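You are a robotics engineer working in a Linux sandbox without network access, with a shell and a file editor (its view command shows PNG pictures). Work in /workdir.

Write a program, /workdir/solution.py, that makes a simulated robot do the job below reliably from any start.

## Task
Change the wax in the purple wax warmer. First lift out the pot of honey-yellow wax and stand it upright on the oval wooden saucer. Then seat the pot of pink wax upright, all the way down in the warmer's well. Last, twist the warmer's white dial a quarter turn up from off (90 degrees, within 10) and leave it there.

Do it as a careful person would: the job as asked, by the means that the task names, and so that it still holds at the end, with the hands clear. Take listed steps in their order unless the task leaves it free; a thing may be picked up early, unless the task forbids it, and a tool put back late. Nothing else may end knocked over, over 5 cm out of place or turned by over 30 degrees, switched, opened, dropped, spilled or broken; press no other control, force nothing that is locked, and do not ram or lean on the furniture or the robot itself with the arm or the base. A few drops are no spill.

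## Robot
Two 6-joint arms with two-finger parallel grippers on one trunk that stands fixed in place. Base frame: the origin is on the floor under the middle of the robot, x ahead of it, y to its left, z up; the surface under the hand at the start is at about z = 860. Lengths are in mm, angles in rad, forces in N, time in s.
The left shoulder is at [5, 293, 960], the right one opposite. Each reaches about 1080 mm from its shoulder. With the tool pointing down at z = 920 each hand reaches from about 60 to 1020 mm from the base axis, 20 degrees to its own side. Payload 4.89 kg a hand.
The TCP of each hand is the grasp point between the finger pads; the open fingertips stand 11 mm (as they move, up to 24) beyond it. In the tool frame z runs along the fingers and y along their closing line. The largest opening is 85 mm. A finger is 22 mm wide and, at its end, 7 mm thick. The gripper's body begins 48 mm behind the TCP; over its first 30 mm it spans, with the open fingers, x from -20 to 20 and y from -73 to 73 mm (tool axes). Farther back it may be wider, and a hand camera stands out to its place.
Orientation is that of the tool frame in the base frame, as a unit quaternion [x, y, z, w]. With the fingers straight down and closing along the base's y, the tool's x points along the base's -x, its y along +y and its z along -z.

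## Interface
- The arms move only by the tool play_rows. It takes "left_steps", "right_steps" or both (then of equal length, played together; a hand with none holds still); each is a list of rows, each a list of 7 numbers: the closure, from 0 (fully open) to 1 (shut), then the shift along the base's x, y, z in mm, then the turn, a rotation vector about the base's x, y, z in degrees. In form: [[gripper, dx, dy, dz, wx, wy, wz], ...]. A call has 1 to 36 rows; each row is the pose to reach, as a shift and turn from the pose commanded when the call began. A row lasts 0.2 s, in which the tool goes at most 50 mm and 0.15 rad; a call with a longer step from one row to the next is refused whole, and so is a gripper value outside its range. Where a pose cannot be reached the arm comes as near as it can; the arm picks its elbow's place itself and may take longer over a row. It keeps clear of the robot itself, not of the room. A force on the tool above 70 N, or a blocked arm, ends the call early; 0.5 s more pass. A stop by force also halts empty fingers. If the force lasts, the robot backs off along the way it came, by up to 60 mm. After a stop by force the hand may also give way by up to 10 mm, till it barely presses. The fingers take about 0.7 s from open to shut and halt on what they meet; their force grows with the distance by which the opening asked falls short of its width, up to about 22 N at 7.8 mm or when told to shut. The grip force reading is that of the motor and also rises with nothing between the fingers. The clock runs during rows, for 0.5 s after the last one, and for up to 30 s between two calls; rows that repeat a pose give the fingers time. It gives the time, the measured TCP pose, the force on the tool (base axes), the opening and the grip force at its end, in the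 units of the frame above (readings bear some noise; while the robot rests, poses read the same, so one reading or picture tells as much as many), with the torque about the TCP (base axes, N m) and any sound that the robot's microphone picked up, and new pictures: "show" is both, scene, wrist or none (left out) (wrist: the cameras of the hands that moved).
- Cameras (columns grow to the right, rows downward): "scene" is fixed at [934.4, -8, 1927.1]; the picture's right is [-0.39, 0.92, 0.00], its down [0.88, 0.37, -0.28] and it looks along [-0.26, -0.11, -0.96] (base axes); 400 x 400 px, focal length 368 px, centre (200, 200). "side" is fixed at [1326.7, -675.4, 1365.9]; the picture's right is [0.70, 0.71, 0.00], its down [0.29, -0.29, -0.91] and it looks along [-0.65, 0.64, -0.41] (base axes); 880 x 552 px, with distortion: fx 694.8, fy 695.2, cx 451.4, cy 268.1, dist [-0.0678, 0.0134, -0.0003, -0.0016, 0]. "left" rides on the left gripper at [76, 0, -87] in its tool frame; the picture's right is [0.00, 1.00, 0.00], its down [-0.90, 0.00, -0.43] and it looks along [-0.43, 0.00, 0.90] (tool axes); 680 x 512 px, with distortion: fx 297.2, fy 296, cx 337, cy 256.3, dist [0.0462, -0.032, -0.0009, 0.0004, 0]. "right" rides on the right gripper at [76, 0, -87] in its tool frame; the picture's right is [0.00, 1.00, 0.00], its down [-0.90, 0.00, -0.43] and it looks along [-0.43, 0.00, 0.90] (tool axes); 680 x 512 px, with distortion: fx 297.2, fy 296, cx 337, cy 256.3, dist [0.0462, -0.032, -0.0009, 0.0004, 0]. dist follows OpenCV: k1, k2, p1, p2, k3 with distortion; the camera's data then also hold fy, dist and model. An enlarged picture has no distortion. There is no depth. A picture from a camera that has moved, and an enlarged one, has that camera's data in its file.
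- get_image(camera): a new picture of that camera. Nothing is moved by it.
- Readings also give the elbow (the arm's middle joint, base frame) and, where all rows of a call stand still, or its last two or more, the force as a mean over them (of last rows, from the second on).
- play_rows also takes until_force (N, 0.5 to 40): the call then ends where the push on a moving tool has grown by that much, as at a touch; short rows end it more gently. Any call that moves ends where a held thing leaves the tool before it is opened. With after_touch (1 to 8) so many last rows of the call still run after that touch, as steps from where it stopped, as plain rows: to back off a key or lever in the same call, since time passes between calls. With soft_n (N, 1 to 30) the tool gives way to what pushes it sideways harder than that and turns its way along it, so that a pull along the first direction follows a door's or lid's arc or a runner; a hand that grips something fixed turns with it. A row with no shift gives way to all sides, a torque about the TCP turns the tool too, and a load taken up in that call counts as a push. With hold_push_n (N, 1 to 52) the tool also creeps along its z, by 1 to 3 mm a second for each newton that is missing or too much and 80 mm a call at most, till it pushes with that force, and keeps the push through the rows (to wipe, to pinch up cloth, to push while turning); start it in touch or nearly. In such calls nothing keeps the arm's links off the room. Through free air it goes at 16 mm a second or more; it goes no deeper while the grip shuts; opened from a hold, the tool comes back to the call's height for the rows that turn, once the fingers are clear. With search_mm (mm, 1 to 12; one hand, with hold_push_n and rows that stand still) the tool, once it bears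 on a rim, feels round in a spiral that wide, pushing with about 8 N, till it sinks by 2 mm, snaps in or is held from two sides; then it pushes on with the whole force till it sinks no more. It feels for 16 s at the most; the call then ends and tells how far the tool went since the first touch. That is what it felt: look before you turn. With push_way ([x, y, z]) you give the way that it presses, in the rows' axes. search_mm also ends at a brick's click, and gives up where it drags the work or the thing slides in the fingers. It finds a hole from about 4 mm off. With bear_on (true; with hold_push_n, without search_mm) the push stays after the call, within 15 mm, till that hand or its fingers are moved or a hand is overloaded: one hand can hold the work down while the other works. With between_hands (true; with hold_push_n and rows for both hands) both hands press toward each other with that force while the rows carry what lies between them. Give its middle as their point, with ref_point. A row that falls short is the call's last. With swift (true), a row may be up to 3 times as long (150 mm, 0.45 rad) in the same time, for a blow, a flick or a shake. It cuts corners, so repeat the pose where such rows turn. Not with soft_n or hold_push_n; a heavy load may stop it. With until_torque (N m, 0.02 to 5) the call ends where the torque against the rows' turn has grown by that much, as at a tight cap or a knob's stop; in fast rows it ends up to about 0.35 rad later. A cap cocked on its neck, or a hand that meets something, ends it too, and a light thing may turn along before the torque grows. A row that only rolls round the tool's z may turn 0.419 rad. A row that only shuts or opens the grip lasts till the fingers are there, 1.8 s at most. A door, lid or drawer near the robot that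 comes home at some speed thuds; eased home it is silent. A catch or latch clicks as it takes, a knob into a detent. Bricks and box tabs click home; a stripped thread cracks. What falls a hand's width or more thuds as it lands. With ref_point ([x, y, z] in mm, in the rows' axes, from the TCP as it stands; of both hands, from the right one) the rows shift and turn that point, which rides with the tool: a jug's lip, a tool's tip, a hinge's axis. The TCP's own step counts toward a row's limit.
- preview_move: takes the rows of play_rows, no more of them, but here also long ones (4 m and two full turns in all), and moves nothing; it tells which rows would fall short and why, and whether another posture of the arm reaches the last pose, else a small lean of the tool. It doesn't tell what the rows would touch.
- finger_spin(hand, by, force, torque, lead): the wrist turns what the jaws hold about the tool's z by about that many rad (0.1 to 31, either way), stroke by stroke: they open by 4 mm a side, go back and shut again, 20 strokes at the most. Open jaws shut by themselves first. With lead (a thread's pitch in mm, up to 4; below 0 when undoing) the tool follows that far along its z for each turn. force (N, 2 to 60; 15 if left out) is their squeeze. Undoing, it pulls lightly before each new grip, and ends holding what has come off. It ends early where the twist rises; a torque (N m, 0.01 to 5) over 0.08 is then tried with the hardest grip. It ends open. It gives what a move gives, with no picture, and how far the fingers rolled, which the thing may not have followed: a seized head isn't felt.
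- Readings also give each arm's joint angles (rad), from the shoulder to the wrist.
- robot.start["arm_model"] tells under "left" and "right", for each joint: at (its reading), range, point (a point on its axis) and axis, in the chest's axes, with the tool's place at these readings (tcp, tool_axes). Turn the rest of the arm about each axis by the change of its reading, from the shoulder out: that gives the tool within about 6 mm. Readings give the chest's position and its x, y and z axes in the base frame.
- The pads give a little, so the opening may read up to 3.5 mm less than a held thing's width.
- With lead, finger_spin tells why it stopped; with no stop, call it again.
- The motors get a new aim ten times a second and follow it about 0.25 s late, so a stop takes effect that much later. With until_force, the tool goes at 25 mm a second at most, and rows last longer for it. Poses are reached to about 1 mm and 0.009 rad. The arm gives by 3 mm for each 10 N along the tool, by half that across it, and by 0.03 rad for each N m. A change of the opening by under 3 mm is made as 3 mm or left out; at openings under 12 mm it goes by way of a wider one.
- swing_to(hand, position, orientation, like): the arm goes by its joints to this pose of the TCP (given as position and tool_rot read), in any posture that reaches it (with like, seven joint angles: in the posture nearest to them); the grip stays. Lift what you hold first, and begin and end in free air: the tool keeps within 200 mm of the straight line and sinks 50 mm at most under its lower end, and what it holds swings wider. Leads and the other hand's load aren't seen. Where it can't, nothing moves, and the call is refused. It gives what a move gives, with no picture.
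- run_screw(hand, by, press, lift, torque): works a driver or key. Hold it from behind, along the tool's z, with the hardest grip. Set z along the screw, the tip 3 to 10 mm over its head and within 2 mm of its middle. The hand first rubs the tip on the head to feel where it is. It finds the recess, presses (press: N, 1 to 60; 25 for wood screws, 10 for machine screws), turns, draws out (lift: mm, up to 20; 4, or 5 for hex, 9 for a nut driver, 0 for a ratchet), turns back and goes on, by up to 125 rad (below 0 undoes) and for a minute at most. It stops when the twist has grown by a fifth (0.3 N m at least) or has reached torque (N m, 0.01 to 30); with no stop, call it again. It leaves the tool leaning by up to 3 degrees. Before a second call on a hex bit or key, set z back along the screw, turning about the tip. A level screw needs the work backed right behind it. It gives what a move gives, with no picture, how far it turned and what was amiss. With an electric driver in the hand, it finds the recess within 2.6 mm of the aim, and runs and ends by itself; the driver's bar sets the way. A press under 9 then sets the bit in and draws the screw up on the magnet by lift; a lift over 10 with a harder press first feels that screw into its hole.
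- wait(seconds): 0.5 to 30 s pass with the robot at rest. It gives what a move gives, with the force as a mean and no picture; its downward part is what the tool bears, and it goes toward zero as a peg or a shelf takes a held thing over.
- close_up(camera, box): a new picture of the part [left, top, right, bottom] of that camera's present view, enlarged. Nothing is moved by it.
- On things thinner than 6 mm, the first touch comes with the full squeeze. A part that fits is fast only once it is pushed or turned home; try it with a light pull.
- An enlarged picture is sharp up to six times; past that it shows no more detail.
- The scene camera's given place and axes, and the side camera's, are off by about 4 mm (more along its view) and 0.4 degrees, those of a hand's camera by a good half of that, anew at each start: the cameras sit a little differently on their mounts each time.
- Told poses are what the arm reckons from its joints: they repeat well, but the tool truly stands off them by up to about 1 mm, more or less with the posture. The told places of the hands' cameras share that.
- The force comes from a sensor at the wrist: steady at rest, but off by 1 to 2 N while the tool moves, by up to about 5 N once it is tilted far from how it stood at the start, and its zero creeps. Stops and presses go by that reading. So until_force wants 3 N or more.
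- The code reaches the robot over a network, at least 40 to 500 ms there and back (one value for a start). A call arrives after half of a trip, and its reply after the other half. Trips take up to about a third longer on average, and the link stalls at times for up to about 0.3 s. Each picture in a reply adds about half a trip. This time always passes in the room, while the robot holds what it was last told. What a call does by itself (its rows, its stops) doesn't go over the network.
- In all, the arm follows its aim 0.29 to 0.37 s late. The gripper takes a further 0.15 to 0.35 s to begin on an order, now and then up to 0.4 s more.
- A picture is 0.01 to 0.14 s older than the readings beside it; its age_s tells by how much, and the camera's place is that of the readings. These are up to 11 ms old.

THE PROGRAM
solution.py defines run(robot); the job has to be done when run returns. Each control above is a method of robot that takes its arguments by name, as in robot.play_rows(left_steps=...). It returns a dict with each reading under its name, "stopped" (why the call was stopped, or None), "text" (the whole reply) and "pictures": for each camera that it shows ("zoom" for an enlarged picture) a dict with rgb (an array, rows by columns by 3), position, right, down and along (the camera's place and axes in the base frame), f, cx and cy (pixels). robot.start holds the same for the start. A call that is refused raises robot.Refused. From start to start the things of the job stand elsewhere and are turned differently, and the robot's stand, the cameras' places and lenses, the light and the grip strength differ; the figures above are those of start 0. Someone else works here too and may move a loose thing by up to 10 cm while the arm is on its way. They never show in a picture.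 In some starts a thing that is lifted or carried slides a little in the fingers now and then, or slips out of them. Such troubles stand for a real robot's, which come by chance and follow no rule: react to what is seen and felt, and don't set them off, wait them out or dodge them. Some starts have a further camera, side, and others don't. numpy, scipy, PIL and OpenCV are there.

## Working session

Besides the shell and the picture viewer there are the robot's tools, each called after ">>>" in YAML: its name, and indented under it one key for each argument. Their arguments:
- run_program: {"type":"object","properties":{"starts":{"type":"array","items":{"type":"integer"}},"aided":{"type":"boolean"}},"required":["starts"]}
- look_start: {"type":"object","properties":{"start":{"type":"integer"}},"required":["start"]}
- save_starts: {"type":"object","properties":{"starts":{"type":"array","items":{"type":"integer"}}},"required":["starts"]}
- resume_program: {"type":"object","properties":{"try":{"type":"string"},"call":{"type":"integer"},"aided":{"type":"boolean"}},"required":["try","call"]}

Start 0 reads:
time_s: 0.0
left_position: [463.4, 99.8, 1190.2]
left_tool_rot: [0.0, 1.0, 0.0, 0.0]
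left_force: [0.0, 0.0, 0.0]
left_moment: [0.0, 0.0, 0.0]
left_width: 85.2
left_gripper_force: 0.1
left_joint angles: [0.407, 0.019, 0.0, 1.431, 1.45, 1.571, 0.407]
left_elbow: [65.2, 410.1, 1385.0]
right_position: [481.6, -287.8, 1251.7]
right_tool_rot: [0.001, 1.0, 0.0, 0.0]
right_force: [0.0, 0.0, 0.0]
right_moment: [0.0, 0.0, 0.0]
right_width: 85.2
right_gripper_force: 0.1
right_joint angles: [-0.003, -0.129, 0.0, 1.408, 1.279, 1.571, -0.003]
right_elbow: [5.1, -412.7, 1380.9]
chest position: [-0.1, -0.1, 959.9]
chest axes: [[1.0, 0.0, 0.0], [0.0, 1.0, 0.0], [0.0, 0.0, 1.0]]
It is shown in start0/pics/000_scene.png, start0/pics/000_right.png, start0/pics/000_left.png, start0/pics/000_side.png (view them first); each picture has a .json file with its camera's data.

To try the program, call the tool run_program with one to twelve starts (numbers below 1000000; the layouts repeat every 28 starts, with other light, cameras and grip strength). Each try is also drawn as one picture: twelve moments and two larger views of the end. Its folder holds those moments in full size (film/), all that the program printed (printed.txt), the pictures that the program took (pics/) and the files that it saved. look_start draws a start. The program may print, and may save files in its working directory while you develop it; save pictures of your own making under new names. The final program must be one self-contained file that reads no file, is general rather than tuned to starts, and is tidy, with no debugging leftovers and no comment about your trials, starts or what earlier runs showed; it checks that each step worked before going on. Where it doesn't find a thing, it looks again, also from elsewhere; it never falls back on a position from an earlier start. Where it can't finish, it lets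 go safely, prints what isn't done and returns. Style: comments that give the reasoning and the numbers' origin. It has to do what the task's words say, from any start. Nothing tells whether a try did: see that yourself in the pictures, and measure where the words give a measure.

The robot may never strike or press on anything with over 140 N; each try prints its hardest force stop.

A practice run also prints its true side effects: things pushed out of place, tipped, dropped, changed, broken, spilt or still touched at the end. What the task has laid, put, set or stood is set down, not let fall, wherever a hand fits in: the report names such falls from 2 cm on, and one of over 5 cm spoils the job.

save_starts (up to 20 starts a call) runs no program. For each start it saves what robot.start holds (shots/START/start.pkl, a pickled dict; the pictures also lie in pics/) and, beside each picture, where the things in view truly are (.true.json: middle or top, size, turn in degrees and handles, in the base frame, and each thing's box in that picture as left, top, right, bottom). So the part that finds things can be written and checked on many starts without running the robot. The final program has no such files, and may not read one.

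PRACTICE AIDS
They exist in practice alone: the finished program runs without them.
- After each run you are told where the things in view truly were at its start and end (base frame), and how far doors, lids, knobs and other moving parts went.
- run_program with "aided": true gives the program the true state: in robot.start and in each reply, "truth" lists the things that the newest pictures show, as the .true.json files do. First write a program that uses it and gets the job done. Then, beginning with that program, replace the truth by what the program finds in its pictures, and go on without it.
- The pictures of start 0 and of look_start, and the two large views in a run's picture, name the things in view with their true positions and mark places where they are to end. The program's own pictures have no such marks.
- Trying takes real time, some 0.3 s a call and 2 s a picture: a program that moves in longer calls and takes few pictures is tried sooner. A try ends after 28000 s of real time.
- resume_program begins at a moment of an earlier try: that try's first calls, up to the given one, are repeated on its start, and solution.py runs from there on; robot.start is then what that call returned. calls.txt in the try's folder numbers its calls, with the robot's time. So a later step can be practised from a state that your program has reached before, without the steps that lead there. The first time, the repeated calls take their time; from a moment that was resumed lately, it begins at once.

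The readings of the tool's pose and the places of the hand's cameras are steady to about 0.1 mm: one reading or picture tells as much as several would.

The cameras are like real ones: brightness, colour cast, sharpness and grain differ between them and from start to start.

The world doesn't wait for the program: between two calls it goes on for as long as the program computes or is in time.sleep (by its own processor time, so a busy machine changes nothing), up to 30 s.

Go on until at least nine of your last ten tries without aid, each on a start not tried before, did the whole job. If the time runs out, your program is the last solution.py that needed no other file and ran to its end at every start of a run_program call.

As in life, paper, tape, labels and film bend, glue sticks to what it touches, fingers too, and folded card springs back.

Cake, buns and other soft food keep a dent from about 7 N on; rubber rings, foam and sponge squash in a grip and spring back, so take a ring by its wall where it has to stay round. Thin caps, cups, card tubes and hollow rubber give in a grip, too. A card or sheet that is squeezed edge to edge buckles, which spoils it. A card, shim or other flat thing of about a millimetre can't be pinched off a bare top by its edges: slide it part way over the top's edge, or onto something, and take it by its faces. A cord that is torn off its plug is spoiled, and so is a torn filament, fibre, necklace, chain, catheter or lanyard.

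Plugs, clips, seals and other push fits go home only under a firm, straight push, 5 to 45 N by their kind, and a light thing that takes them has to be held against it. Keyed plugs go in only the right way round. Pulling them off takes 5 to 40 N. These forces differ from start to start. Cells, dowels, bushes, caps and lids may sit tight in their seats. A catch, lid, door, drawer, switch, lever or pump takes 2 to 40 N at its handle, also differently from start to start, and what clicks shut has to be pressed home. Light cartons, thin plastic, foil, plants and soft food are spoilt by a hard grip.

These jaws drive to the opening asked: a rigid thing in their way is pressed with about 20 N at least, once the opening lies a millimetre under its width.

```bash
cd /workdir; ls -laR . | head -50; cat start0/pics/*.json; nproc; free -g; python3 -V; python3 -c "import cv2, numpy, scipy; print(cv2.__version__, numpy.__version__, scipy.__version__)"; pip list 2>/dev/null
```

```text
.:
total 16
drwxr-xr-x  4 agent agent 4096 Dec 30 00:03 .
drwxr-xr-x 22 root  root  4096 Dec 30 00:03 ..
drwxr-xr-x  2 agent agent 4096 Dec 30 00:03 pics
drwxr-xr-x  3 agent agent 4096 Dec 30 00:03 start0

./pics:
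total 8
drwxr-xr-x 2 agent agent 4096 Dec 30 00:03 .
drwxr-xr-x 4 agent agent 4096 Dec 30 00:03 ..

./start0:
total 12
drwxr-xr-x 3 agent agent 4096 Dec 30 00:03 .
drwxr-xr-x 4 agent agent 4096 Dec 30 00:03 ..
drwxr-xr-x 2 agent agent 4096 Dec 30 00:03 pics

./start0/pics:
total 1968
drwxr-xr-x 2 agent agent   4096 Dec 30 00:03 .
drwxr-xr-x 3 agent agent   4096 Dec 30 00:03 ..
-rw-r--r-- 1 agent agent    271 Jan  1  1970 000_left.json
-rw-r--r-- 1 agent agent 467544 Jan  1  1970 000_left.png
-rw-r--r-- 1 agent agent    268 Jan  1  1970 000_right.json
-rw-r--r-- 1 agent agent 491430 Jan  1  1970 000_right.png
-rw-r--r-- 1 agent agent    194 Jan  1  1970 000_scene.json
-rw-r--r-- 1 agent agent 263838 Jan  1  1970 000_scene.png
-rw-r--r-- 1 agent agent    274 Jan  1  1970 000_side.json
-rw-r--r-- 1 agent agent 761468 Jan  1  1970 000_side.png
{"position": [388.0, 99.3, 1276.9], "right": [-0.0007, 1.0, -0.001], "down": [0.9027, 0.0011, 0.4302], "along": [0.4302, -0.0007, -0.9027], "f": 297.2, "cx": 337.0, "cy": 256.3, "fy": 296.0, "dist": [0.0462, -0.032, -0.0009, 0.0004, 0], "model": "radial", "age_s": 0.043}{"position": [406.0, -287.8, 1339.7], "right": [0.0001, 1.0, -0.001], "down": [0.9028, 0.0003, 0.43], "along": [0.43, -0.0009, -0.9028], "f": 297.2, "cx": 337.0, "cy": 256.3, "fy": 296.0, "dist": [0.0462, -0.032, -0.0009, 0.0004, 0], "model": "radial", "age_s": 0.031}{"position": [934.4, -8.0, 1927.1], "right": [-0.3882, 0.9216, 0.0], "down": [0.8839, 0.3723, -0.283], "along": [-0.2608, -0.1099, -0.9591], "f": 368.5, "cx": 200.0, "cy": 200.0, "age_s": 0.029}{"position": [1326.7, -675.4, 1365.9], "right": [0.7013, 0.7128, 0.0], "down": [0.29, -0.2854, -0.9135], "along": [-0.6512, 0.6407, -0.4069], "f": 694.8, "cx": 451.4, "cy": 268.1, "fy": 695.2, "dist": [-0.0678, 0.0134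, -0.0003, -0.0016, 0], "model": "radial", "age_s": 0.05}2
               total        used        free      shared  buff/cache   available
Mem:               3           0           3           0           0           3
Swap:              0           0           0
Python 3.13.15
4.12.0 2.3.5 1.16.1
```

View /workdir/start0/pics/000_scene.png

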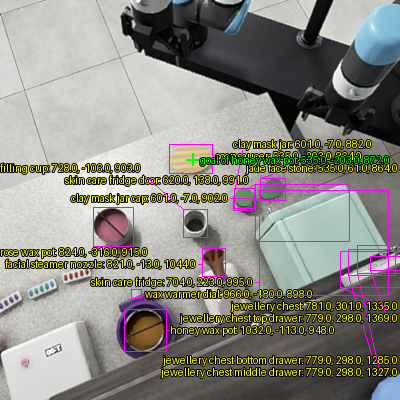

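View /workdir/start0/pics/000_right.png

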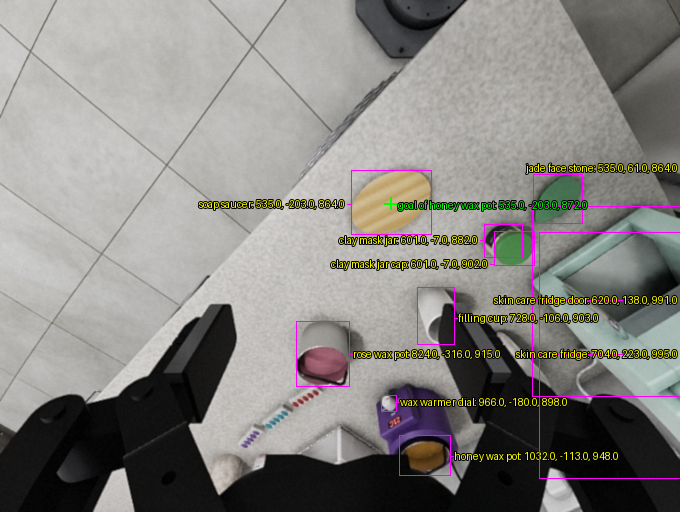

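View /workdir/start0/pics/000_left.png

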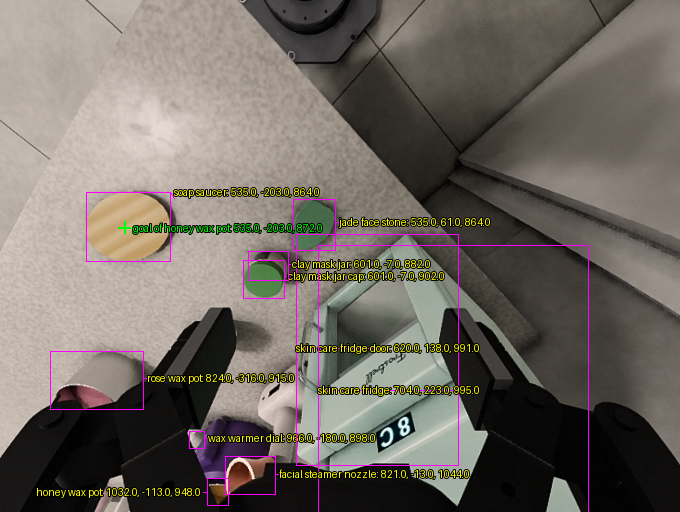

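View /workdir/start0/pics/000_side.png

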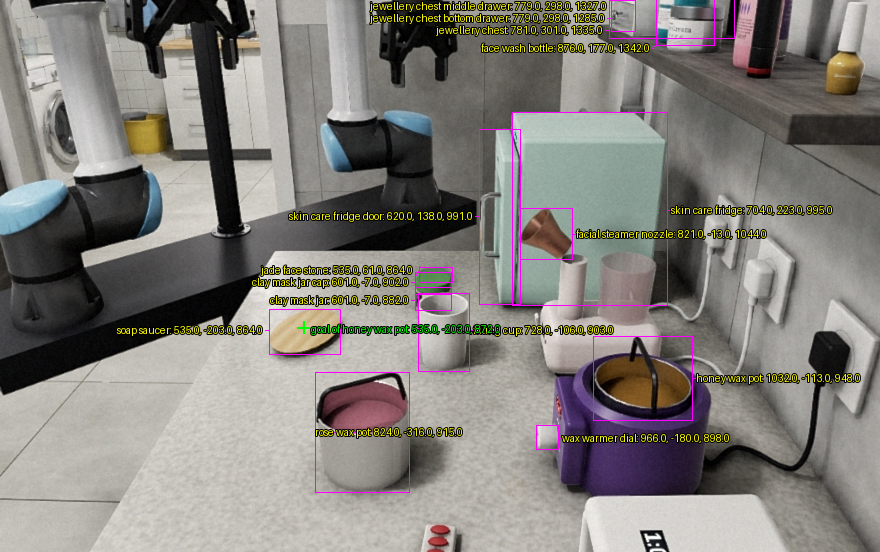

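>>> save_starts:
  starts: [0,1,2,3,4,5,6,7,8,9,10,11,12,13,14,15,16,17,18,19]

```text
shots/0: start.pkl, pics/000_scene.true.json, pics/000_right.true.json, pics/000_left.true.json, pics/000_side.true.json
shots/1: start.pkl, pics/000_scene.true.json, pics/000_right.true.json, pics/000_left.true.json, pics/000_side.true.json
shots/2: start.pkl, pics/000_scene.true.json, pics/000_right.true.json, pics/000_left.true.json, pics/000_side.true.json
shots/3: start.pkl, pics/000_scene.true.json, pics/000_right.true.json, pics/000_left.true.json, pics/000_side.true.json
shots/4: start.pkl, pics/000_scene.true.json, pics/000_right.true.json, pics/000_left.true.json, pics/000_side.true.json
shots/5: start.pkl, pics/000_scene.true.json, pics/000_right.true.json, pics/000_left.true.json, pics/000_side.true.json
shots/6: start.pkl, pics/000_scene.true.json, pics/000_right.true.json, pics/000_left.true.json, pics/000_side.true.json
shots/7: start.pkl, pics/000_scene.true.json, pics/000_right.true.json, pics/000_left.true.json, pics/000_side.true.json
shots/8: start.pkl, pics/000_scene.true.json, pics/000_right.true.json, pics/000_left.true.json, pics/000_side.true.json
shots/9: start.pkl, pics/000_scene.true.json, pics/000_right.true.json, pics/000_left.true.json, pics/000_side.true.json
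shots/10: start.pkl, pics/000_scene.true.json, pics/000_right.true.json, pics/000_left.true.json, pics/000_side.true.json
shots/11: start.pkl, pics/000_scene.true.json, pics/000_right.true.json, pics/000_left.true.json, pics/000_side.true.json
shots/12: start.pkl, pics/000_scene.true.json, pics/000_right.true.json, pics/000_left.true.json, pics/000_side.true.json
shots/13: start.pkl, pics/000_scene.true.json, pics/000_right.true.json, pics/000_left.true.json, pics/000_side.true.json
shots/14: start.pkl, pics/000_scene.true.json, pics/000_right.true.json, pics/000_left.true.json, pics/000_side.true.json
shots/15: start.pkl, pics/000_scene.true.json, pics/000_right.true.json, pics/000_left.true.json, pics/000_side.true.json
shots/16: start.pkl, pics/000_scene.true.json, pics/000_right.true.json, pics/000_left.true.json, pics/000_side.true.json
shots/17: start.pkl, pics/000_scene.true.json, pics/000_right.true.json, pics/000_left.true.json, pics/000_side.true.json
shots/18: start.pkl, pics/000_scene.true.json, pics/000_right.true.json, pics/000_left.true.json, pics/000_side.true.json
shots/19: start.pkl, pics/000_scene.true.json, pics/000_right.true.json, pics/000_left.true.json, pics/000_side.true.json
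```

>>> save_starts:
  starts: [20,21,22,23,24,25,26,27,28,29,30,31,32,33,34,35,36,37,38,39]

```text
shots/20: start.pkl, pics/000_scene.true.json, pics/000_right.true.json, pics/000_left.true.json, pics/000_side.true.json
shots/21: start.pkl, pics/000_scene.true.json, pics/000_right.true.json, pics/000_left.true.json, pics/000_side.true.json
shots/22: start.pkl, pics/000_scene.true.json, pics/000_right.true.json, pics/000_left.true.json, pics/000_side.true.json
shots/23: start.pkl, pics/000_scene.true.json, pics/000_right.true.json, pics/000_left.true.json, pics/000_side.true.json
shots/24: start.pkl, pics/000_scene.true.json, pics/000_right.true.json, pics/000_left.true.json, pics/000_side.true.json
shots/25: start.pkl, pics/000_scene.true.json, pics/000_right.true.json, pics/000_left.true.json, pics/000_side.true.json
shots/26: start.pkl, pics/000_scene.true.json, pics/000_right.true.json, pics/000_left.true.json, pics/000_side.true.json
shots/27: start.pkl, pics/000_scene.true.json, pics/000_right.true.json, pics/000_left.true.json, pics/000_side.true.json
shots/28: start.pkl, pics/000_scene.true.json, pics/000_right.true.json, pics/000_left.true.json, pics/000_side.true.json
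shots/29: start.pkl, pics/000_scene.true.json, pics/000_right.true.json, pics/000_left.true.json, pics/000_side.true.json
shots/30: start.pkl, pics/000_scene.true.json, pics/000_right.true.json, pics/000_left.true.json, pics/000_side.true.json
shots/31: start.pkl, pics/000_scene.true.json, pics/000_right.true.json, pics/000_left.true.json, pics/000_side.true.json
shots/32: start.pkl, pics/000_scene.true.json, pics/000_right.true.json, pics/000_left.true.json, pics/000_side.true.json
shots/33: start.pkl, pics/000_scene.true.json, pics/000_right.true.json, pics/000_left.true.json, pics/000_side.true.json
shots/34: start.pkl, pics/000_scene.true.json, pics/000_right.true.json, pics/000_left.true.json, pics/000_side.true.json
shots/35: start.pkl, pics/000_scene.true.json, pics/000_right.true.json, pics/000_left.true.json, pics/000_side.true.json
shots/36: start.pkl, pics/000_scene.true.json, pics/000_right.true.json, pics/000_left.true.json, pics/000_side.true.json
shots/37: start.pkl, pics/000_scene.true.json, pics/000_right.true.json, pics/000_left.true.json, pics/000_side.true.json
shots/38: start.pkl, pics/000_scene.true.json, pics/000_right.true.json, pics/000_left.true.json, pics/000_side.true.json
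shots/39: start.pkl, pics/000_scene.true.json, pics/000_right.true.json, pics/000_left.true.json, pics/000_side.true.json
```

```bash
cd /workdir; ls shots/0/pics; cat shots/0/pics/000_side.true.json; echo; python3 -c "
import pickle
d=pickle.load(open('shots/0/start.pkl','rb'))
for k,v in d.items():
    if k=='pictures':
        for c,p in v.items(): print(c,{a:(b if a!='rgb' else b.shape) for a,b in p.items()})
    else: print(k,':',v)
"
```

```text
000_left.json
000_left.png
000_left.true.json
000_right.json
000_right.png
000_right.true.json
000_scene.json
000_scene.png
000_scene.true.json
000_side.json
000_side.png
000_side.true.json
{"time_s": 0.0, "things": [{"name": "honey wax pot", "centre": [1032.0, -113.0, 948.0], "size": [103.0, 98.0, 109.0], "yaw": -45.0, "tilt": 0, "foot_top_z": [894.0, 1003.0], "box": [593, 336, 692, 420]}, {"name": "soap saucer", "centre": [535.0, -203.0, 864.0], "size": [134.0, 94.0, 9.0], "yaw": -60.0, "tilt": 0, "foot_top_z": [860.0, 869.0], "box": [269, 309, 340, 354]}, {"name": "rose wax pot", "centre": [824.0, -316.0, 915.0], "size": [103.0, 98.0, 109.0], "yaw": 71.0, "tilt": 0, "foot_top_z": [860.0, 969.0], "box": [315, 372, 409, 492]}, {"name": "wax warmer dial", "centre": [966.0, -180.0, 898.0], "handles": [[965.0, -181.0, 898.0]], "moves": "turns", "axis": [0.71, 0.71, 0.0], "pivot": [973.0, -173.0, 898.0], "now": 0.0, "shut_open": [0.0, 180.0], "box": [536, 425, 558, 449]}, {"name": "skin care fridge door", "centre": [620.0, 138.0, 991.0], "handles": [[644.0, 57.0, 990.0]], "moves": "turns", "axis": [0.0, 0.0, -1.0], "pivot": [543.0, 201.0, 860.0], "now": 0.0, "shut_open": [0.0, 110.0], "box": [479, 129, 520, 304]}, {"name": "clay mask jar cap", "centre": [601.0, -7.0, 902.0], "size": [57.0, 56.0, 13.0], "yaw": -45.0, "tilt":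 0, "foot_top_z": [895.0, 908.0], "box": [415, 272, 451, 294]}, {"name": "jade face stone", "centre": [535.0, 61.0, 864.0], "size": [81.0, 56.0, 8.0], "yaw": -30.0, "tilt": 0, "foot_top_z": [860.0, 868.0], "box": [419, 267, 452, 282]}, {"name": "skin care fridge", "centre": [704.0, 223.0, 995.0], "size": [200.0, 210.0, 270.0], "yaw": -45.0, "tilt": 0, "foot_top_z": [860.0, 1130.0], "box": [512, 112, 667, 305]}, {"name": "clay mask jar", "centre": [601.0, -7.0, 882.0], "size": [56.0, 56.0, 45.0], "yaw": -45.0, "tilt": 0, "foot_top_z": [860.0, 905.0], "box": [415, 287, 451, 310]}, {"name": "jewellery chest bottom drawer", "centre": [779.0, 298.0, 1285.0], "handles": [[727.0, 246.0, 1293.0]], "moves": "slides", "axis": [-0.71, -0.71, 0.0], "now": 0.0, "shut_open": [0.0, 90.0], "box": [611, 0, 635, 31]}, {"name": "jewellery chest middle drawer", "centre": [779.0, 298.0, 1327.0], "handles": [[727.0, 246.0, 1335.0]], "moves": "slides", "axis": [-0.71, -0.71, 0.0], "now": 0.0, "shut_open": [0.0, 90.0], "box": [613, -25, 638, -1]}, {"name": "facial steamer nozzle", "centre": [821.0, -13.0, 1044.0], "handles": [[820.0, -14.0, 1046.0]], "moves": "turns", "axis": [0.71, -0.71, 0.0], "pivot": [849.0, 14.0, 1012.0], "now": 0.2, "shut_open": [-25.0, 20.0], "box": [520, 208, 572, 259]}, {"name": "jewellery chest", "centre": [781.0, 301.0, 1335.0], "size": [160.0, 130.0, 130.0], "yaw": -45.0, "tilt": 0, "foot_top_z": [1270.0, 1400.0], "box": [609, -25, 734, 38]}, {"name": "jewellery chest top drawer", "centre": [779.0, 298.0, 1369.0], "handles": [[727.0, 246.0, 1377.0]], "moves": "slides", "axis": [-0.71, -0.71, 0.0], "now": 0.0, "shut_open": [0.0, 90.0]}, {"name": "face wash bottle", "centre": [876.0, 177.0, 1342.0], "size": [60.0, 60.0, 144.0], "yaw": -46.0, "tilt": 0, "foot_top_z": [1270.0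, 1414.0], "box": [656, -24, 714, 45]}, {"name": "filling cup", "centre": [728.0, -106.0, 903.0], "size": [68.0, 66.0, 85.0], "yaw": -45.0, "tilt": 0, "foot_top_z": [860.0, 945.0], "box": [418, 293, 469, 371]}]}
stopped : None
text : time_s: 0.0
left_position: [463.4, 99.8, 1190.2]
left_tool_rot: [0.0, 1.0, 0.0, 0.0]
left_force: [0.0, 0.0, 0.0]
left_moment: [0.0, 0.0, 0.0]
left_width: 85.2
left_gripper_force: 0.1
left_joint angles: [0.407, 0.019, 0.0, 1.431, 1.45, 1.571, 0.407]
left_elbow: [65.2, 410.1, 1385.0]
right_position: [481.6, -287.8, 1251.7]
right_tool_rot: [0.001, 1.0, 0.0, 0.0]
right_force: [0.0, 0.0, 0.0]
right_moment: [0.0, 0.0, 0.0]
right_width: 85.2
right_gripper_force: 0.1
right_joint angles: [-0.003, -0.129, 0.0, 1.408, 1.279, 1.571, -0.003]
right_elbow: [5.1, -412.7, 1380.9]
chest position: [-0.1, -0.1, 959.9]
chest axes: [[1.0, 0.0, 0.0], [0.0, 1.0, 0.0], [0.0, 0.0, 1.0]]
time_s : 0.0
left_position : [463.4, 99.8, 1190.2]
left_tool_rot : [0.0, 1.0, 0.0, 0.0]
left_force : [0.0, 0.0, 0.0]
left_moment : [0.0, 0.0, 0.0]
left_width : 85.2
left_gripper_force : 0.1
left_joint angles : [0.407, 0.019, 0.0, 1.431, 1.45, 1.571, 0.407]
left_elbow : [65.2, 410.1, 1385.0]
right_position : [481.6, -287.8, 1251.7]
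right_tool_rot : [0.001, 1.0, 0.0, 0.0]
right_force : [0.0, 0.0, 0.0]
right_moment : [0.0, 0.0, 0.0]
right_width : 85.2
right_gripper_force : 0.1
right_joint angles : [-0.003, -0.129, 0.0, 1.408, 1.279, 1.571, -0.003]
right_elbow : [5.1, -412.7, 1380.9]
chest position : [-0.1, -0.1, 959.9]
chest axes : [[1.0, 0.0, 0.0], [0.0, 1.0, 0.0], [0.0, 0.0, 1.0]]
scene {'position': array([ 934.4,   -8. , 1927.1]), 'right': array([-0.3882,  0.9216,  0.    ]), 'down': array([ 0.8839,  0.3723, -0.283 ]), 'along': array([-0.2608, -0.1099, -0.9591]), 'f': 368.5, 'cx': 200.0, 'cy': 200.0, 'age_s': 0.029, 'rgb': (400, 400, 3)}
right {'position': array([ 406. , -287.8, 1339.7]), 'right': array([ 1.e-04,  1.e+00, -1.e-03]), 'down': array([9.028e-01, 3.000e-04, 4.300e-01]), 'along': array([ 4.300e-01, -9.000e-04, -9.028e-01]), 'f': 297.2, 'cx': 337.0, 'cy': 256.3, 'fy': 296.0, 'dist': array([ 0.0462, -0.032 , -0.0009,  0.0004,  0.    ]), 'model': 'radial', 'age_s': 0.031, 'rgb': (512, 680, 3)}
left {'position': array([ 388. ,   99.3, 1276.9]), 'right': array([-7.e-04,  1.e+00, -1.e-03]), 'down': array([0.9027, 0.0011, 0.4302]), 'along': array([ 4.302e-01, -7.000e-04, -9.027e-01]), 'f': 297.2, 'cx': 337.0, 'cy': 256.3, 'fy': 296.0, 'dist': array([ 0.0462, -0.032 , -0.0009,  0.0004,  0.    ]), 'model': 'radial', 'age_s': 0.043, 'rgb': (512, 680, 3)}
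side {'position': array([1326.7, -675.4, 1365.9]), 'right': array([0.7013, 0.7128, 0.    ]), 'down': array([ 0.29  , -0.2854, -0.9135]), 'along': array([-0.6512,  0.6407, -0.4069]), 'f': 694.8, 'cx': 451.4, 'cy': 268.1, 'fy': 695.2, 'dist': array([-0.0678,  0.0134, -0.0003, -0.0016,  0.    ]), 'model': 'radial', 'age_s': 0.05, 'rgb': (552, 880, 3)}
arm_model : {'left': {'at': [0.40736, 0.01868, 0.0, 1.43152, 1.45019, 1.56992, 0.40719], 'range': [[-2.96706, 2.96706], [-1.65806, 1.95477], [0.0, 0.0], [0.03491, 2.86234], [-1.15192, 4.76475], [-2.96706, 2.96706], [-3.05433, 3.05433]], 'point': [[60.0, 420.0, 0.0], [5.3, 293.3, 0.0], [5.3, 293.3, 0.0], [64.5, 410.4, 424.9], [421.8, 256.2, 472.1], [371.5, 139.6, 472.1], [463.3, 99.9, 372.1]], 'axis': [[0.0, 0.0, -1.0], [0.3963, 0.9181, 0.0], [0.0, 0.0, 0.0], [0.3963, 0.9181, 0.0], [-0.3963, -0.9181, 0.0], [0.9181, -0.3963, 0.0], [0.0003, 0.0007, 1.0]], 'slides': [False, False, False, False, False, False, False], 'tcp': [463.2, 99.8, 230.1], 'tool_axes': [[-1.0, 0.0002, 0.0003], [0.0002, 1.0, -0.0007], [-0.0003, -0.0007, -1.0]]}, 'right': {'at': [-0.00419, -0.12881, 0.0, 1.40918, 1.27985, 1.57149, -0.00332], 'range': [[-2.96706, 2.96706], [-1.65806, 1.95477], [0.0, 0.0], [0.03491, 2.86234], [-1.15192, 4.76475], [-2.96706, 2.96706], [-3.05433, 3.05433]], 'point': [[60.0, -420.0, 0.0], [60.6, -282.0, 0.0], [60.6, -282.0, 0.0], [5.5, -412.8, 421.5], [381.1, -414.3, 533.7], [381.6, -287.3, 533.7], [481.5, -287.8, 433.7]], 'axis': [[0.0, 0.0, 1.0], [0.0042, 1.0, 0.0], [0.0, 0.0, 0.0], [0.0042, 1.0, 0.0], [-0.0042, -1.0, 0.0], [-1.0, 0.0042, 0.0005], [-0.0005, -0.0008, -1.0]], 'slides': [False, False, False, False, False, False, False], 'tcp': [481.5, -287.9, 291.6], 'tool_axes': [[-1.0, 0.0009, 0.0005], [0.0009, 1.0, -0.0008], [-0.0005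, -0.0008, -1.0]]}}
```

```bash
cd /workdir; mkdir -p tools; cat > tools/common.py <<'E'
import pickle, json, glob, numpy as np
def load(s):
    d=pickle.load(open(f'/workdir/shots/{s}/start.pkl','rb'))
    T={}
    for f in glob.glob(f'/workdir/shots/{s}/pics/*.true.json'):
        for t in json.load(open(f))['things']:
            T.setdefault(t['name'],t)
    return d,T
E
cat > tools/tab.py <<'E'
from common import *
import collections
names=collections.Counter()
for s in range(40):
    d,T=load(s)
    names.update(T.keys())
    g=lambda n:T.get(n,{})
    h,r,sa,di=g('honey wax pot'),g('rose wax pot'),g('soap saucer'),g('wax warmer dial')
    f=lambda t:(' '.join('%5.0f'%v for v in t['centre'])+' y%4.0f'%t.get('yaw',0)) if t else 'none'
    ax=di.get('axis',[0,0,0])
    print('%2d'%s,'H',f(h),'| R',f(r),'| S',f(sa),'| D',f(di)[:17],'ax%4.0f'%np.degrees(np.arctan2(ax[1],ax[0])),ax[2],di.get('now'),list(d['pictures'])[3:], h.get('size'),r.get('size'),sa.get('size'))
print(names)
for s in range(40):
    d,T=load(s)
    print(s,d['left_position'],d['left_tool_rot'],d['right_position'],d['right_tool_rot'],d['chest position'],d['pictures']['scene']['position'],d['pictures']['scene']['rgb'].shape,d['pictures']['scene']['f'],d['pictures']['left']['f'])
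E
cd tools; python3 tab.py
```

```text
 0 H  1032  -113   948 y -45 | R   824  -316   915 y  71 | S   535  -203   864 y -60 | D   966  -180   898 ax  45 0.0 0.0 ['side'] [103.0, 98.0, 109.0] [103.0, 98.0, 109.0] [134.0, 94.0, 9.0]
 1 H   997  -148   948 y -45 | R   742  -406   915 y  57 | S   478  -296   864 y-123 | D   931  -215   898 ax  45 0.0 0.0 ['side'] [103.0, 98.0, 109.0] [103.0, 98.0, 109.0] [134.0, 94.0, 9.0]
 2 H  1068  -148   948 y -45 | R   895  -223   915 y-150 | S   564  -279   864 y-153 | D  1001  -215   898 ax  45 0.0 0.0 ['side'] [103.0, 98.0, 109.0] [103.0, 98.0, 109.0] [134.0, 94.0, 9.0]
 3 H  1032  -184   948 y -45 | R   831  -269   915 y  39 | S   759  -396   864 y 151 | D   966  -250   898 ax  45 0.0 0.0 ['side'] [103.0, 98.0, 109.0] [103.0, 98.0, 109.0] [134.0, 94.0, 9.0]
 4 H  1068  -148   948 y -45 | R   885  -257   915 y 119 | S   523  -271   864 y  73 | D  1001  -215   898 ax  45 0.0 0.0 ['side'] [103.0, 98.0, 109.0] [103.0, 98.0, 109.0] [134.0, 94.0, 9.0]
 5 H  1032  -113   948 y -45 | R   841  -174   915 y -49 | S   654  -340   864 y 109 | D   966  -180   898 ax  45 0.0 0.0 ['side'] [103.0, 98.0, 109.0] [103.0, 98.0, 109.0] [134.0, 94.0, 9.0]
 6 H  1032  -113   948 y -45 | R   791  -441   915 y -19 | S   628  -279   864 y 178 | D   966  -180   898 ax  45 0.0 0.0 ['side'] [103.0, 98.0, 109.0] [103.0, 98.0, 109.0] [134.0, 94.0, 9.0]
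 7 H  1032  -113   948 y -45 | R   883  -203   915 y-105 | S   631  -212   864 y -85 | D   966  -180   898 ax  45 0.0 0.0 ['side'] [103.0, 98.0, 109.0] [103.0, 98.0, 109.0] [134.0, 94.0, 9.0]
 8 H  1068  -148   948 y -45 | R   906  -344   915 y -52 | S   511  -285   864 y -66 | D  1001  -215   898 ax  45 0.0 0.0 ['side'] [103.0, 98.0, 109.0] [103.0, 98.0, 109.0] [134.0, 94.0, 9.0]
 9 H   997  -148   948 y -45 | R   809  -352   915 y  90 | S   656  -447   864 y  99 | D   931  -215   898 ax  45 0.0 0.0 ['side'] [103.0, 98.0, 109.0] [103.0, 98.0, 109.0] [134.0, 94.0, 9.0]
10 H   810   700   948 y   0 | R   811   274   915 y 114 | S   469   323   864 y  99 | D   810   606   898 ax  90 0.0 0.0 ['side'] [103.0, 98.0, 109.0] [103.0, 98.0, 109.0] [134.0, 94.0, 9.0]
11 H  1032  -113   948 y -45 | R   649  -187   915 y 121 | S   776  -450   864 y 146 | D   966  -180   898 ax  45 0.0 0.0 ['side'] [103.0, 98.0, 109.0] [103.0, 98.0, 109.0] [134.0, 94.0, 9.0]
12 H   997  -148   948 y -45 | R   687  -412   915 y -22 | S   541  -200   864 y-152 | D   931  -215   898 ax  45 0.0 0.0 ['side'] [103.0, 98.0, 109.0] [103.0, 98.0, 109.0] [134.0, 94.0, 9.0]
13 H   997  -148   948 y -45 | R   878  -495   915 y -13 | S   538  -247   864 y -72 | D   931  -215   898 ax  45 0.0 0.0 ['side'] [103.0, 98.0, 109.0] [103.0, 98.0, 109.0] [134.0, 94.0, 9.0]
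14 H  1032  -113   948 y -45 | R   891  -235   915 y 124 | S   718  -453   864 y 111 | D   966  -180   898 ax  45 0.0 0.0 ['side'] [103.0, 98.0, 109.0] [103.0, 98.0, 109.0] [134.0, 94.0, 9.0]
15 H  1032  -184   948 y -45 | R   810  -531   915 y 103 | S   535  -284   864 y 102 | D   966  -250   898 ax  45 0.0 0.0 ['side'] [103.0, 98.0, 109.0] [103.0, 98.0, 109.0] [134.0, 94.0, 9.0]
16 H  1032  -113   948 y -45 | R   762  -440   915 y-145 | S   607  -230   864 y -35 | D   966  -180   898 ax  45 0.0 0.0 ['side'] [103.0, 98.0, 109.0] [103.0, 98.0, 109.0] [134.0, 94.0, 9.0]
17 H  1032  -184   948 y -45 | R   763  -332   915 y -28 | S   621  -443   864 y  34 | D   966  -250   898 ax  45 0.0 0.0 ['side'] [103.0, 98.0, 109.0] [103.0, 98.0, 109.0] [134.0, 94.0, 9.0]
18 H   997  -148   948 y -45 | R   756  -487   915 y  17 | S   405  -185   864 y  63 | D   931  -215   898 ax  45 0.0 0.0 ['side'] [103.0, 98.0, 109.0] [103.0, 98.0, 109.0] [134.0, 94.0, 9.0]
19 H   997  -148   948 y -45 | R   703  -345   915 y  19 | S   421  -238   864 y-122 | D   931  -215   898 ax  45 0.0 0.0 ['side'] [103.0, 98.0, 109.0] [103.0, 98.0, 109.0] [134.0, 94.0, 9.0]
20 H   997  -148   948 y -45 | R   822  -209   915 y   0 | S   752  -415   864 y 138 | D   931  -215   898 ax  45 0.0 0.0 ['side'] [103.0, 98.0, 109.0] [103.0, 98.0, 109.0] [134.0, 94.0, 9.0]
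21 H   997  -148   948 y -45 | R   805  -262   915 y-148 | S   742  -489   864 y -70 | D   931  -215   898 ax  45 0.0 0.0 ['side'] [103.0, 98.0, 109.0] [103.0, 98.0, 109.0] [134.0, 94.0, 9.0]
22 H  1068  -148   948 y -45 | R   709  -288   915 y-179 | S   503  -274   864 y -49 | D  1001  -215   898 ax  45 0.0 0.0 ['side'] [103.0, 98.0, 109.0] [103.0, 98.0, 109.0] [134.0, 94.0, 9.0]
23 H  1032  -113   948 y -45 | R   761  -424   915 y 113 | S   557  -134   864 y 176 | D   966  -180   898 ax  45 0.0 0.0 ['side'] [103.0, 98.0, 109.0] [103.0, 98.0, 109.0] [134.0, 94.0, 9.0]
24 H  1032  -113   948 y -45 | R   876  -443   915 y 150 | S   625  -368   864 y -48 | D   966  -180   898 ax  45 0.0 0.0 ['side'] [103.0, 98.0, 109.0] [103.0, 98.0, 109.0] [134.0, 94.0, 9.0]
25 H  1032  -113   948 y -45 | R   853  -479   915 y  21 | S   535  -215   864 y-149 | D   966  -180   898 ax  45 0.0 0.0 ['side'] [103.0, 98.0, 109.0] [103.0, 98.0, 109.0] [134.0, 94.0, 9.0]
26 H  1068  -148   948 y -45 | R   903  -520   915 y-179 | S   587  -334   864 y -78 | D  1001  -215   898 ax  45 0.0 0.0 ['side'] [103.0, 98.0, 109.0] [103.0, 98.0, 109.0] [134.0, 94.0, 9.0]
27 H   997  -148   948 y -45 | R   746  -383   915 y -59 | S   464  -168   864 y  47 | D   931  -215   898 ax  45 0.0 0.0 ['side'] [103.0, 98.0, 109.0] [103.0, 98.0, 109.0] [134.0, 94.0, 9.0]
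28 H  1032  -113   948 y -45 | R   824  -316   915 y  71 | S   535  -203   864 y -60 | D   966  -180   898 ax  45 0.0 0.0 ['side'] [103.0, 98.0, 109.0] [103.0, 98.0, 109.0] [134.0, 94.0, 9.0]
29 H   997  -148   948 y -45 | R   742  -406   915 y  57 | S   478  -296   864 y-123 | D   931  -215   898 ax  45 0.0 0.0 ['side'] [103.0, 98.0, 109.0] [103.0, 98.0, 109.0] [134.0, 94.0, 9.0]
30 H  1068  -148   948 y -45 | R   895  -223   915 y-150 | S   564  -279   864 y-153 | D  1001  -215   898 ax  45 0.0 0.0 ['side'] [103.0, 98.0, 109.0] [103.0, 98.0, 109.0] [134.0, 94.0, 9.0]
31 H  1032  -184   948 y -45 | R   831  -269   915 y  39 | S   759  -396   864 y 151 | D   966  -250   898 ax  45 0.0 0.0 ['side'] [103.0, 98.0, 109.0] [103.0, 98.0, 109.0] [134.0, 94.0, 9.0]
32 H  1068  -148   948 y -45 | R   885  -257   915 y 119 | S   523  -271   864 y  73 | D  1001  -215   898 ax  45 0.0 0.0 ['side'] [103.0, 98.0, 109.0] [103.0, 98.0, 109.0] [134.0, 94.0, 9.0]
33 H  1032  -113   948 y -45 | R   841  -174   915 y -49 | S   654  -340   864 y 109 | D   966  -180   898 ax  45 0.0 0.0 ['side'] [103.0, 98.0, 109.0] [103.0, 98.0, 109.0] [134.0, 94.0, 9.0]
34 H  1032  -113   948 y -45 | R   791  -441   915 y -19 | S   628  -279   864 y 178 | D   966  -180   898 ax  45 0.0 0.0 ['side'] [103.0, 98.0, 109.0] [103.0, 98.0, 109.0] [134.0, 94.0, 9.0]
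35 H  1032  -113   948 y -45 | R   883  -203   915 y-105 | S   631  -212   864 y -85 | D   966  -180   898 ax  45 0.0 0.0 ['side'] [103.0, 98.0, 109.0] [103.0, 98.0, 109.0] [134.0, 94.0, 9.0]
36 H  1068  -148   948 y -45 | R   906  -344   915 y -52 | S   511  -285   864 y -66 | D  1001  -215   898 ax  45 0.0 0.0 ['side'] [103.0, 98.0, 109.0] [103.0, 98.0, 109.0] [134.0, 94.0, 9.0]
37 H   997  -148   948 y -45 | R   809  -352   915 y  90 | S   656  -447   864 y  99 | D   931  -215   898 ax  45 0.0 0.0 ['side'] [103.0, 98.0, 109.0] [103.0, 98.0, 109.0] [134.0, 94.0, 9.0]
38 H   810   700   948 y   0 | R   811   274   915 y 114 | S   469   323   864 y  99 | D   810   606   898 ax  90 0.0 0.0 ['side'] [103.0, 98.0, 109.0] [103.0, 98.0, 109.0] [134.0, 94.0, 9.0]
39 H  1032  -113   948 y -45 | R   649  -187   915 y 121 | S   776  -450   864 y 146 | D   966  -180   898 ax  45 0.0 0.0 ['side'] [103.0, 98.0, 109.0] [103.0, 98.0, 109.0] [134.0, 94.0, 9.0]
Counter({'honey wax pot': 40, 'soap saucer': 40, 'rose wax pot': 40, 'wax warmer dial': 40, 'skin care fridge door': 40, 'clay mask jar cap': 40, 'jade face stone': 39, 'clay mask jar': 38, 'skin care fridge': 37, 'wax warmer well': 32, 'jewellery chest bottom drawer': 31, 'jewellery chest middle drawer': 26, 'jewellery chest': 21, 'facial steamer nozzle': 18, 'eye gel jar': 17, 'filling cup': 16, 'jewellery chest top drawer': 14, 'serum bottle': 7, 'eye gel jar cap': 6, 'gold ring': 5, 'facial steamer switch': 5, 'silver ring': 5, 'face wash bottle': 4, 'eye cream jar': 1, 'eye cream jar cap': 1})
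0 [463.4, 99.8, 1190.2] [0.0, 1.0, 0.0, 0.0] [481.6, -287.8, 1251.7] [0.001, 1.0, 0.0, 0.0] [-0.1, -0.1, 959.9] [ 934.4   -8.  1927.1] (400, 400, 3) 368.5 297.2
1 [386.8, 31.1, 1205.0] [0.0, 1.0, 0.0, 0.0] [534.4, -418.3, 1214.2] [0.0, 1.0, 0.0, 0.0] [-0.0, -0.0, 959.8] [ 718.8 -140.5 1980.6] (400, 400, 3) 380.7 297.2
2 [382.0, 68.5, 1216.7] [0.0, 1.0, 0.0, 0.0] [520.9, -430.2, 1198.4] [0.0, 1.0, 0.0, 0.0] [0.2, -0.0, 960.1] [ 895.7  -34.7 1981.8] (400, 400, 3) 363.4 297.2
3 [388.1, 13.7, 1234.9] [0.0, 1.0, 0.0, 0.0] [524.8, -426.5, 1196.0] [0.0, 1.0, 0.0, 0.0] [-0.1, 0.0, 960.1] [ 763.2 -277.5 1969.1] (400, 400, 3) 411.3 297.2
4 [385.5, 44.6, 1250.1] [0.0, 1.0, 0.0, 0.001] [438.1, -349.2, 1245.2] [0.0, 1.0, 0.0, 0.0] [-0.0, -0.1, 960.0] [ 735.4 -357.5 1985.3] (400, 400, 3) 332.7 297.2
5 [461.1, 112.0, 1189.9] [0.0, 1.0, 0.0, 0.0] [467.9, -308.5, 1200.0] [0.0, 1.0, 0.0, 0.0] [-0.0, -0.0, 960.1] [ 721.6  -54.5 1977.6] (400, 400, 3) 370.0 297.2
6 [465.8, 89.4, 1190.5] [0.0, 1.0, 0.0, 0.0] [524.4, -354.0, 1174.1] [0.0, 1.0, 0.0, -0.001] [0.1, 0.1, 960.0] [ 805.5 -328.1 1912.7] (400, 400, 3) 377.1 297.2
7 [466.1, 84.5, 1154.5] [0.0, 1.0, 0.0, -0.001] [455.4, -326.6, 1229.7] [-0.003, 1.0, -0.002, -0.001] [0.0, -0.1, 960.0] [ 749.9 -229.5 1962.4] (400, 400, 3) 388.5 297.2
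8 [387.2, 24.3, 1193.4] [0.0, 1.0, 0.0, 0.0] [511.5, -397.8, 1203.2] [0.0, 1.0, 0.0, 0.0] [0.1, 0.0, 959.9] [1008.6 -361.8 1921.4] (400, 400, 3) 378.1 297.2
9 [383.7, 54.2, 1250.8] [-0.001, 1.0, 0.0, 0.0] [483.4, -468.7, 1187.8] [0.001, 1.0, -0.001, 0.0] [0.0, 0.1, 959.9] [ 705.6 -158.  1981. ] (400, 400, 3) 302.1 297.2
10 [491.0, 505.8, 1185.6] [0.001, 1.0, 0.001, 0.001] [381.0, 71.7, 1166.1] [0.0, 1.0, 0.0, 0.0] [0.1, -0.1, 959.9] [ 599.4  500.4 1988.5] (400, 400, 3) 339.4 297.2
11 [382.2, 66.7, 1231.5] [0.0, 1.0, 0.0, -0.001] [443.5, -343.2, 1246.7] [0.0, 1.0, 0.0, 0.0] [0.1, 0.2, 959.8] [1011.9 -126.1 1907.1] (400, 400, 3) 356.6 297.2
12 [387.3, 24.9, 1237.9] [-0.001, 1.0, 0.0, -0.002] [465.5, -311.7, 1242.4] [0.0, 1.0, 0.0, 0.0] [0.1, 0.1, 960.0] [ 963.4 -185.  1909.2] (400, 400, 3) 335.7 297.2
13 [465.4, 86.9, 1202.4] [0.0, 1.0, 0.0, 0.0] [519.9, -441.1, 1155.4] [0.0, 1.0, 0.0, -0.001] [0.1, 0.1, 960.0] [ 842.3 -149.1 1926.7] (400, 400, 3) 325.4 297.2
14 [461.0, 112.2, 1194.9] [-0.001, 1.0, -0.001, 0.0] [469.6, -306.3, 1156.9] [0.0, 1.0, -0.001, 0.0] [-0.3, 0.0, 960.2] [ 801.9   43.9 1948.3] (400, 400, 3) 472.4 297.2
15 [383.9, 55.2, 1195.4] [0.0, 1.0, 0.0, 0.0] [440.6, -346.6, 1177.0] [0.0, 1.0, 0.0, 0.0] [-0.1, 0.0, 960.0] [ 986.4 -349.6 1893.6] (400, 400, 3) 348.3 297.2
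16 [381.1, 72.5, 1219.5] [0.0, 1.0, 0.0, 0.0] [552.3, -482.4, 1193.9] [0.001, 1.0, 0.0, 0.001] [-0.0, -0.3, 960.0] [ 442.4  -24.1 1954.5] (400, 400, 3) 491.2 297.2
17 [384.0, 56.6, 1205.5] [0.0, 1.0, 0.001, -0.001] [438.0, -436.1, 1225.5] [-0.001, 1.0, -0.001, 0.0] [-0.0, -0.1, 960.0] [ 793.1  -52.5 1993.3] (400, 400, 3) 456.5 297.2
18 [384.1, 58.8, 1218.4] [-0.001, 1.0, -0.001, 0.0] [423.2, -366.8, 1251.3] [0.0, 1.0, 0.0, 0.0] [0.1, 0.1, 959.9] [ 767.9 -510.5 1930.5] (400, 400, 3) 351.4 297.2
19 [384.0, 52.7, 1214.2] [0.001, 1.0, 0.0, 0.0] [529.4, -391.4, 1221.6] [0.0, 1.0, 0.0, 0.0] [0.2, -0.1, 960.0] [ 712.  -280.3 1981.7] (400, 400, 3) 375.1 297.2
20 [386.5, 34.0, 1238.4] [0.001, 1.0, -0.001, 0.001] [457.6, -324.6, 1175.7] [0.0, 1.0, -0.001, 0.0] [-0.1, 0.1, 960.1] [ 738.3 -137.9 1948. ] (400, 400, 3) 289.9 297.2
21 [467.9, 76.6, 1173.3] [0.0, 1.0, 0.0, 0.0] [476.3, -370.3, 1206.3] [0.0, 1.0, 0.0, 0.0] [0.1, -0.1, 959.9] [ 783.6 -173.7 1930.3] (400, 400, 3) 299.5 297.2
22 [385.3, 47.7, 1246.1] [0.0, 1.0, 0.0, 0.0] [469.7, -418.8, 1187.2] [0.0, 1.0, 0.0, -0.001] [0.1, -0.1, 960.0] [ 879.6  -75.9 1990.6] (400, 400, 3) 331.7 297.2
23 [384.3, 53.8, 1254.5] [0.0, 1.0, 0.0, 0.0] [426.0, -364.4, 1209.8] [0.0, 1.0, -0.001, 0.0] [-0.2, -0.0, 960.0] [8.0870e+02 1.1000e+00 1.9643e+03] (400, 400, 3) 416.3 297.2
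24 [463.0, 100.0, 1198.4] [0.0, 1.0, 0.0, -0.001] [545.2, -357.2, 1161.7] [0.0, 1.0, 0.0, 0.0] [0.1, -0.1, 959.9] [ 865.3 -325.5 1920.7] (400, 400, 3) 358.1 297.2
25 [469.9, 66.2, 1159.8] [0.0, 1.0, 0.001, 0.001] [450.1, -334.0, 1163.3] [0.0, 1.0, 0.0, 0.0] [0.0, 0.0, 960.2] [ 721.  -380.4 1942.5] (400, 400, 3) 294.0 297.2
26 [466.2, 85.2, 1174.5] [0.001, 1.0, 0.001, 0.0] [538.5, -487.4, 1150.0] [0.0, 1.0, 0.0, 0.001] [0.2, 0.1, 960.0] [ 918.8 -164.7 1937.3] (400, 400, 3) 324.4 297.2
27 [385.7, 40.2, 1201.2] [0.0, 1.0, 0.0, 0.001] [488.4, -440.3, 1191.6] [0.0, 1.0, 0.0, 0.0] [0.0, 0.1, 959.8] [ 923.7 -150.5 1938.8] (400, 400, 3) 338.5 297.2
28 [463.0, 101.0, 1171.4] [0.0, 1.0, 0.0, 0.0] [469.2, -306.6, 1179.7] [0.0, 1.0, 0.0, 0.0] [-0.2, -0.1, 960.0] [ 778.3 -449.6 1900.1] (400, 400, 3) 346.8 297.2
29 [471.5, 52.3, 1173.7] [0.0, 1.0, 0.0, 0.0] [493.0, -354.0, 1179.5] [0.0, 1.0, 0.0, 0.001] [0.1, 0.1, 959.9] [ 445.9 -239.5 1946.3] (400, 400, 3) 304.3 297.2
30 [542.1, 142.7, 1154.8] [0.0, 1.0, 0.0, 0.0] [466.3, -310.7, 1228.1] [0.0, 1.0, -0.001, 0.0] [-0.0, 0.0, 960.1] [1069.5 -160.3 1912.2] (400, 400, 3) 350.3 297.2
31 [384.8, 46.8, 1196.9] [0.0, 1.0, -0.001, 0.0] [450.2, -332.8, 1160.6] [-0.001, 1.0, 0.0, 0.0] [-0.0, 0.1, 959.9] [ 768.3 -501.3 1909.2] (400, 400, 3) 407.8 297.2
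32 [460.1, 114.3, 1211.1] [0.0, 1.0, 0.0, 0.0] [552.1, -448.5, 1146.4] [0.0, 1.0, 0.0, 0.0] [0.1, 0.0, 960.1] [ 892.5   30.3 1968.8] (400, 400, 3) 454.8 297.2
33 [469.6, 62.5, 1153.6] [0.0, 1.0, 0.001, -0.001] [473.6, -299.8, 1182.9] [0.0, 1.0, 0.0, 0.0] [-0.0, -0.1, 960.2] [ 876.1 -146.6 1947. ] (400, 400, 3) 353.7 297.2
34 [464.4, 94.0, 1209.7] [0.0, 1.0, 0.0, 0.0] [457.0, -324.3, 1160.0] [0.0, 1.0, -0.001, 0.001] [0.1, -0.1, 959.8] [ 823.9 -399.2 1902.8] (400, 400, 3) 379.0 297.2
35 [544.7, 133.2, 1160.6] [0.0, 1.0, 0.0, 0.0] [448.7, -336.3, 1199.2] [0.001, 1.0, -0.001, 0.0] [-0.1, 0.0, 960.0] [ 769.6 -167.3 1964.4] (400, 400, 3) 410.9 297.2
36 [472.3, 44.4, 1166.0] [0.0, 1.0, 0.0, 0.0] [550.3, -404.6, 1159.3] [0.0, 1.0, 0.0, 0.001] [0.1, 0.1, 959.9] [ 745.3 -266.3 1981.1] (400, 400, 3) 350.8 297.2
37 [385.4, 44.8, 1230.3] [0.0, 1.0, 0.0, 0.0] [449.5, -409.6, 1202.8] [0.001, 1.0, 0.0, 0.0] [-0.0, -0.1, 960.0] [ 797.8 -220.2 1960.3] (400, 400, 3) 290.6 297.2
38 [331.6, 452.0, 1223.4] [0.001, 1.0, 0.0, 0.0] [382.7, 65.6, 1161.3] [0.001, 1.0, 0.0, 0.001] [-0.1, 0.1, 960.1] [ 820.8  324.1 1957. ] (400, 400, 3) 342.2 297.2
39 [381.9, 67.8, 1235.5] [0.0, 1.0, 0.0, 0.001] [465.6, -311.6, 1249.1] [0.0, 1.0, 0.0, 0.0] [0.0, -0.0, 960.1] [ 981.5 -306.4 1892. ] (400, 400, 3) 350.7 297.2
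```

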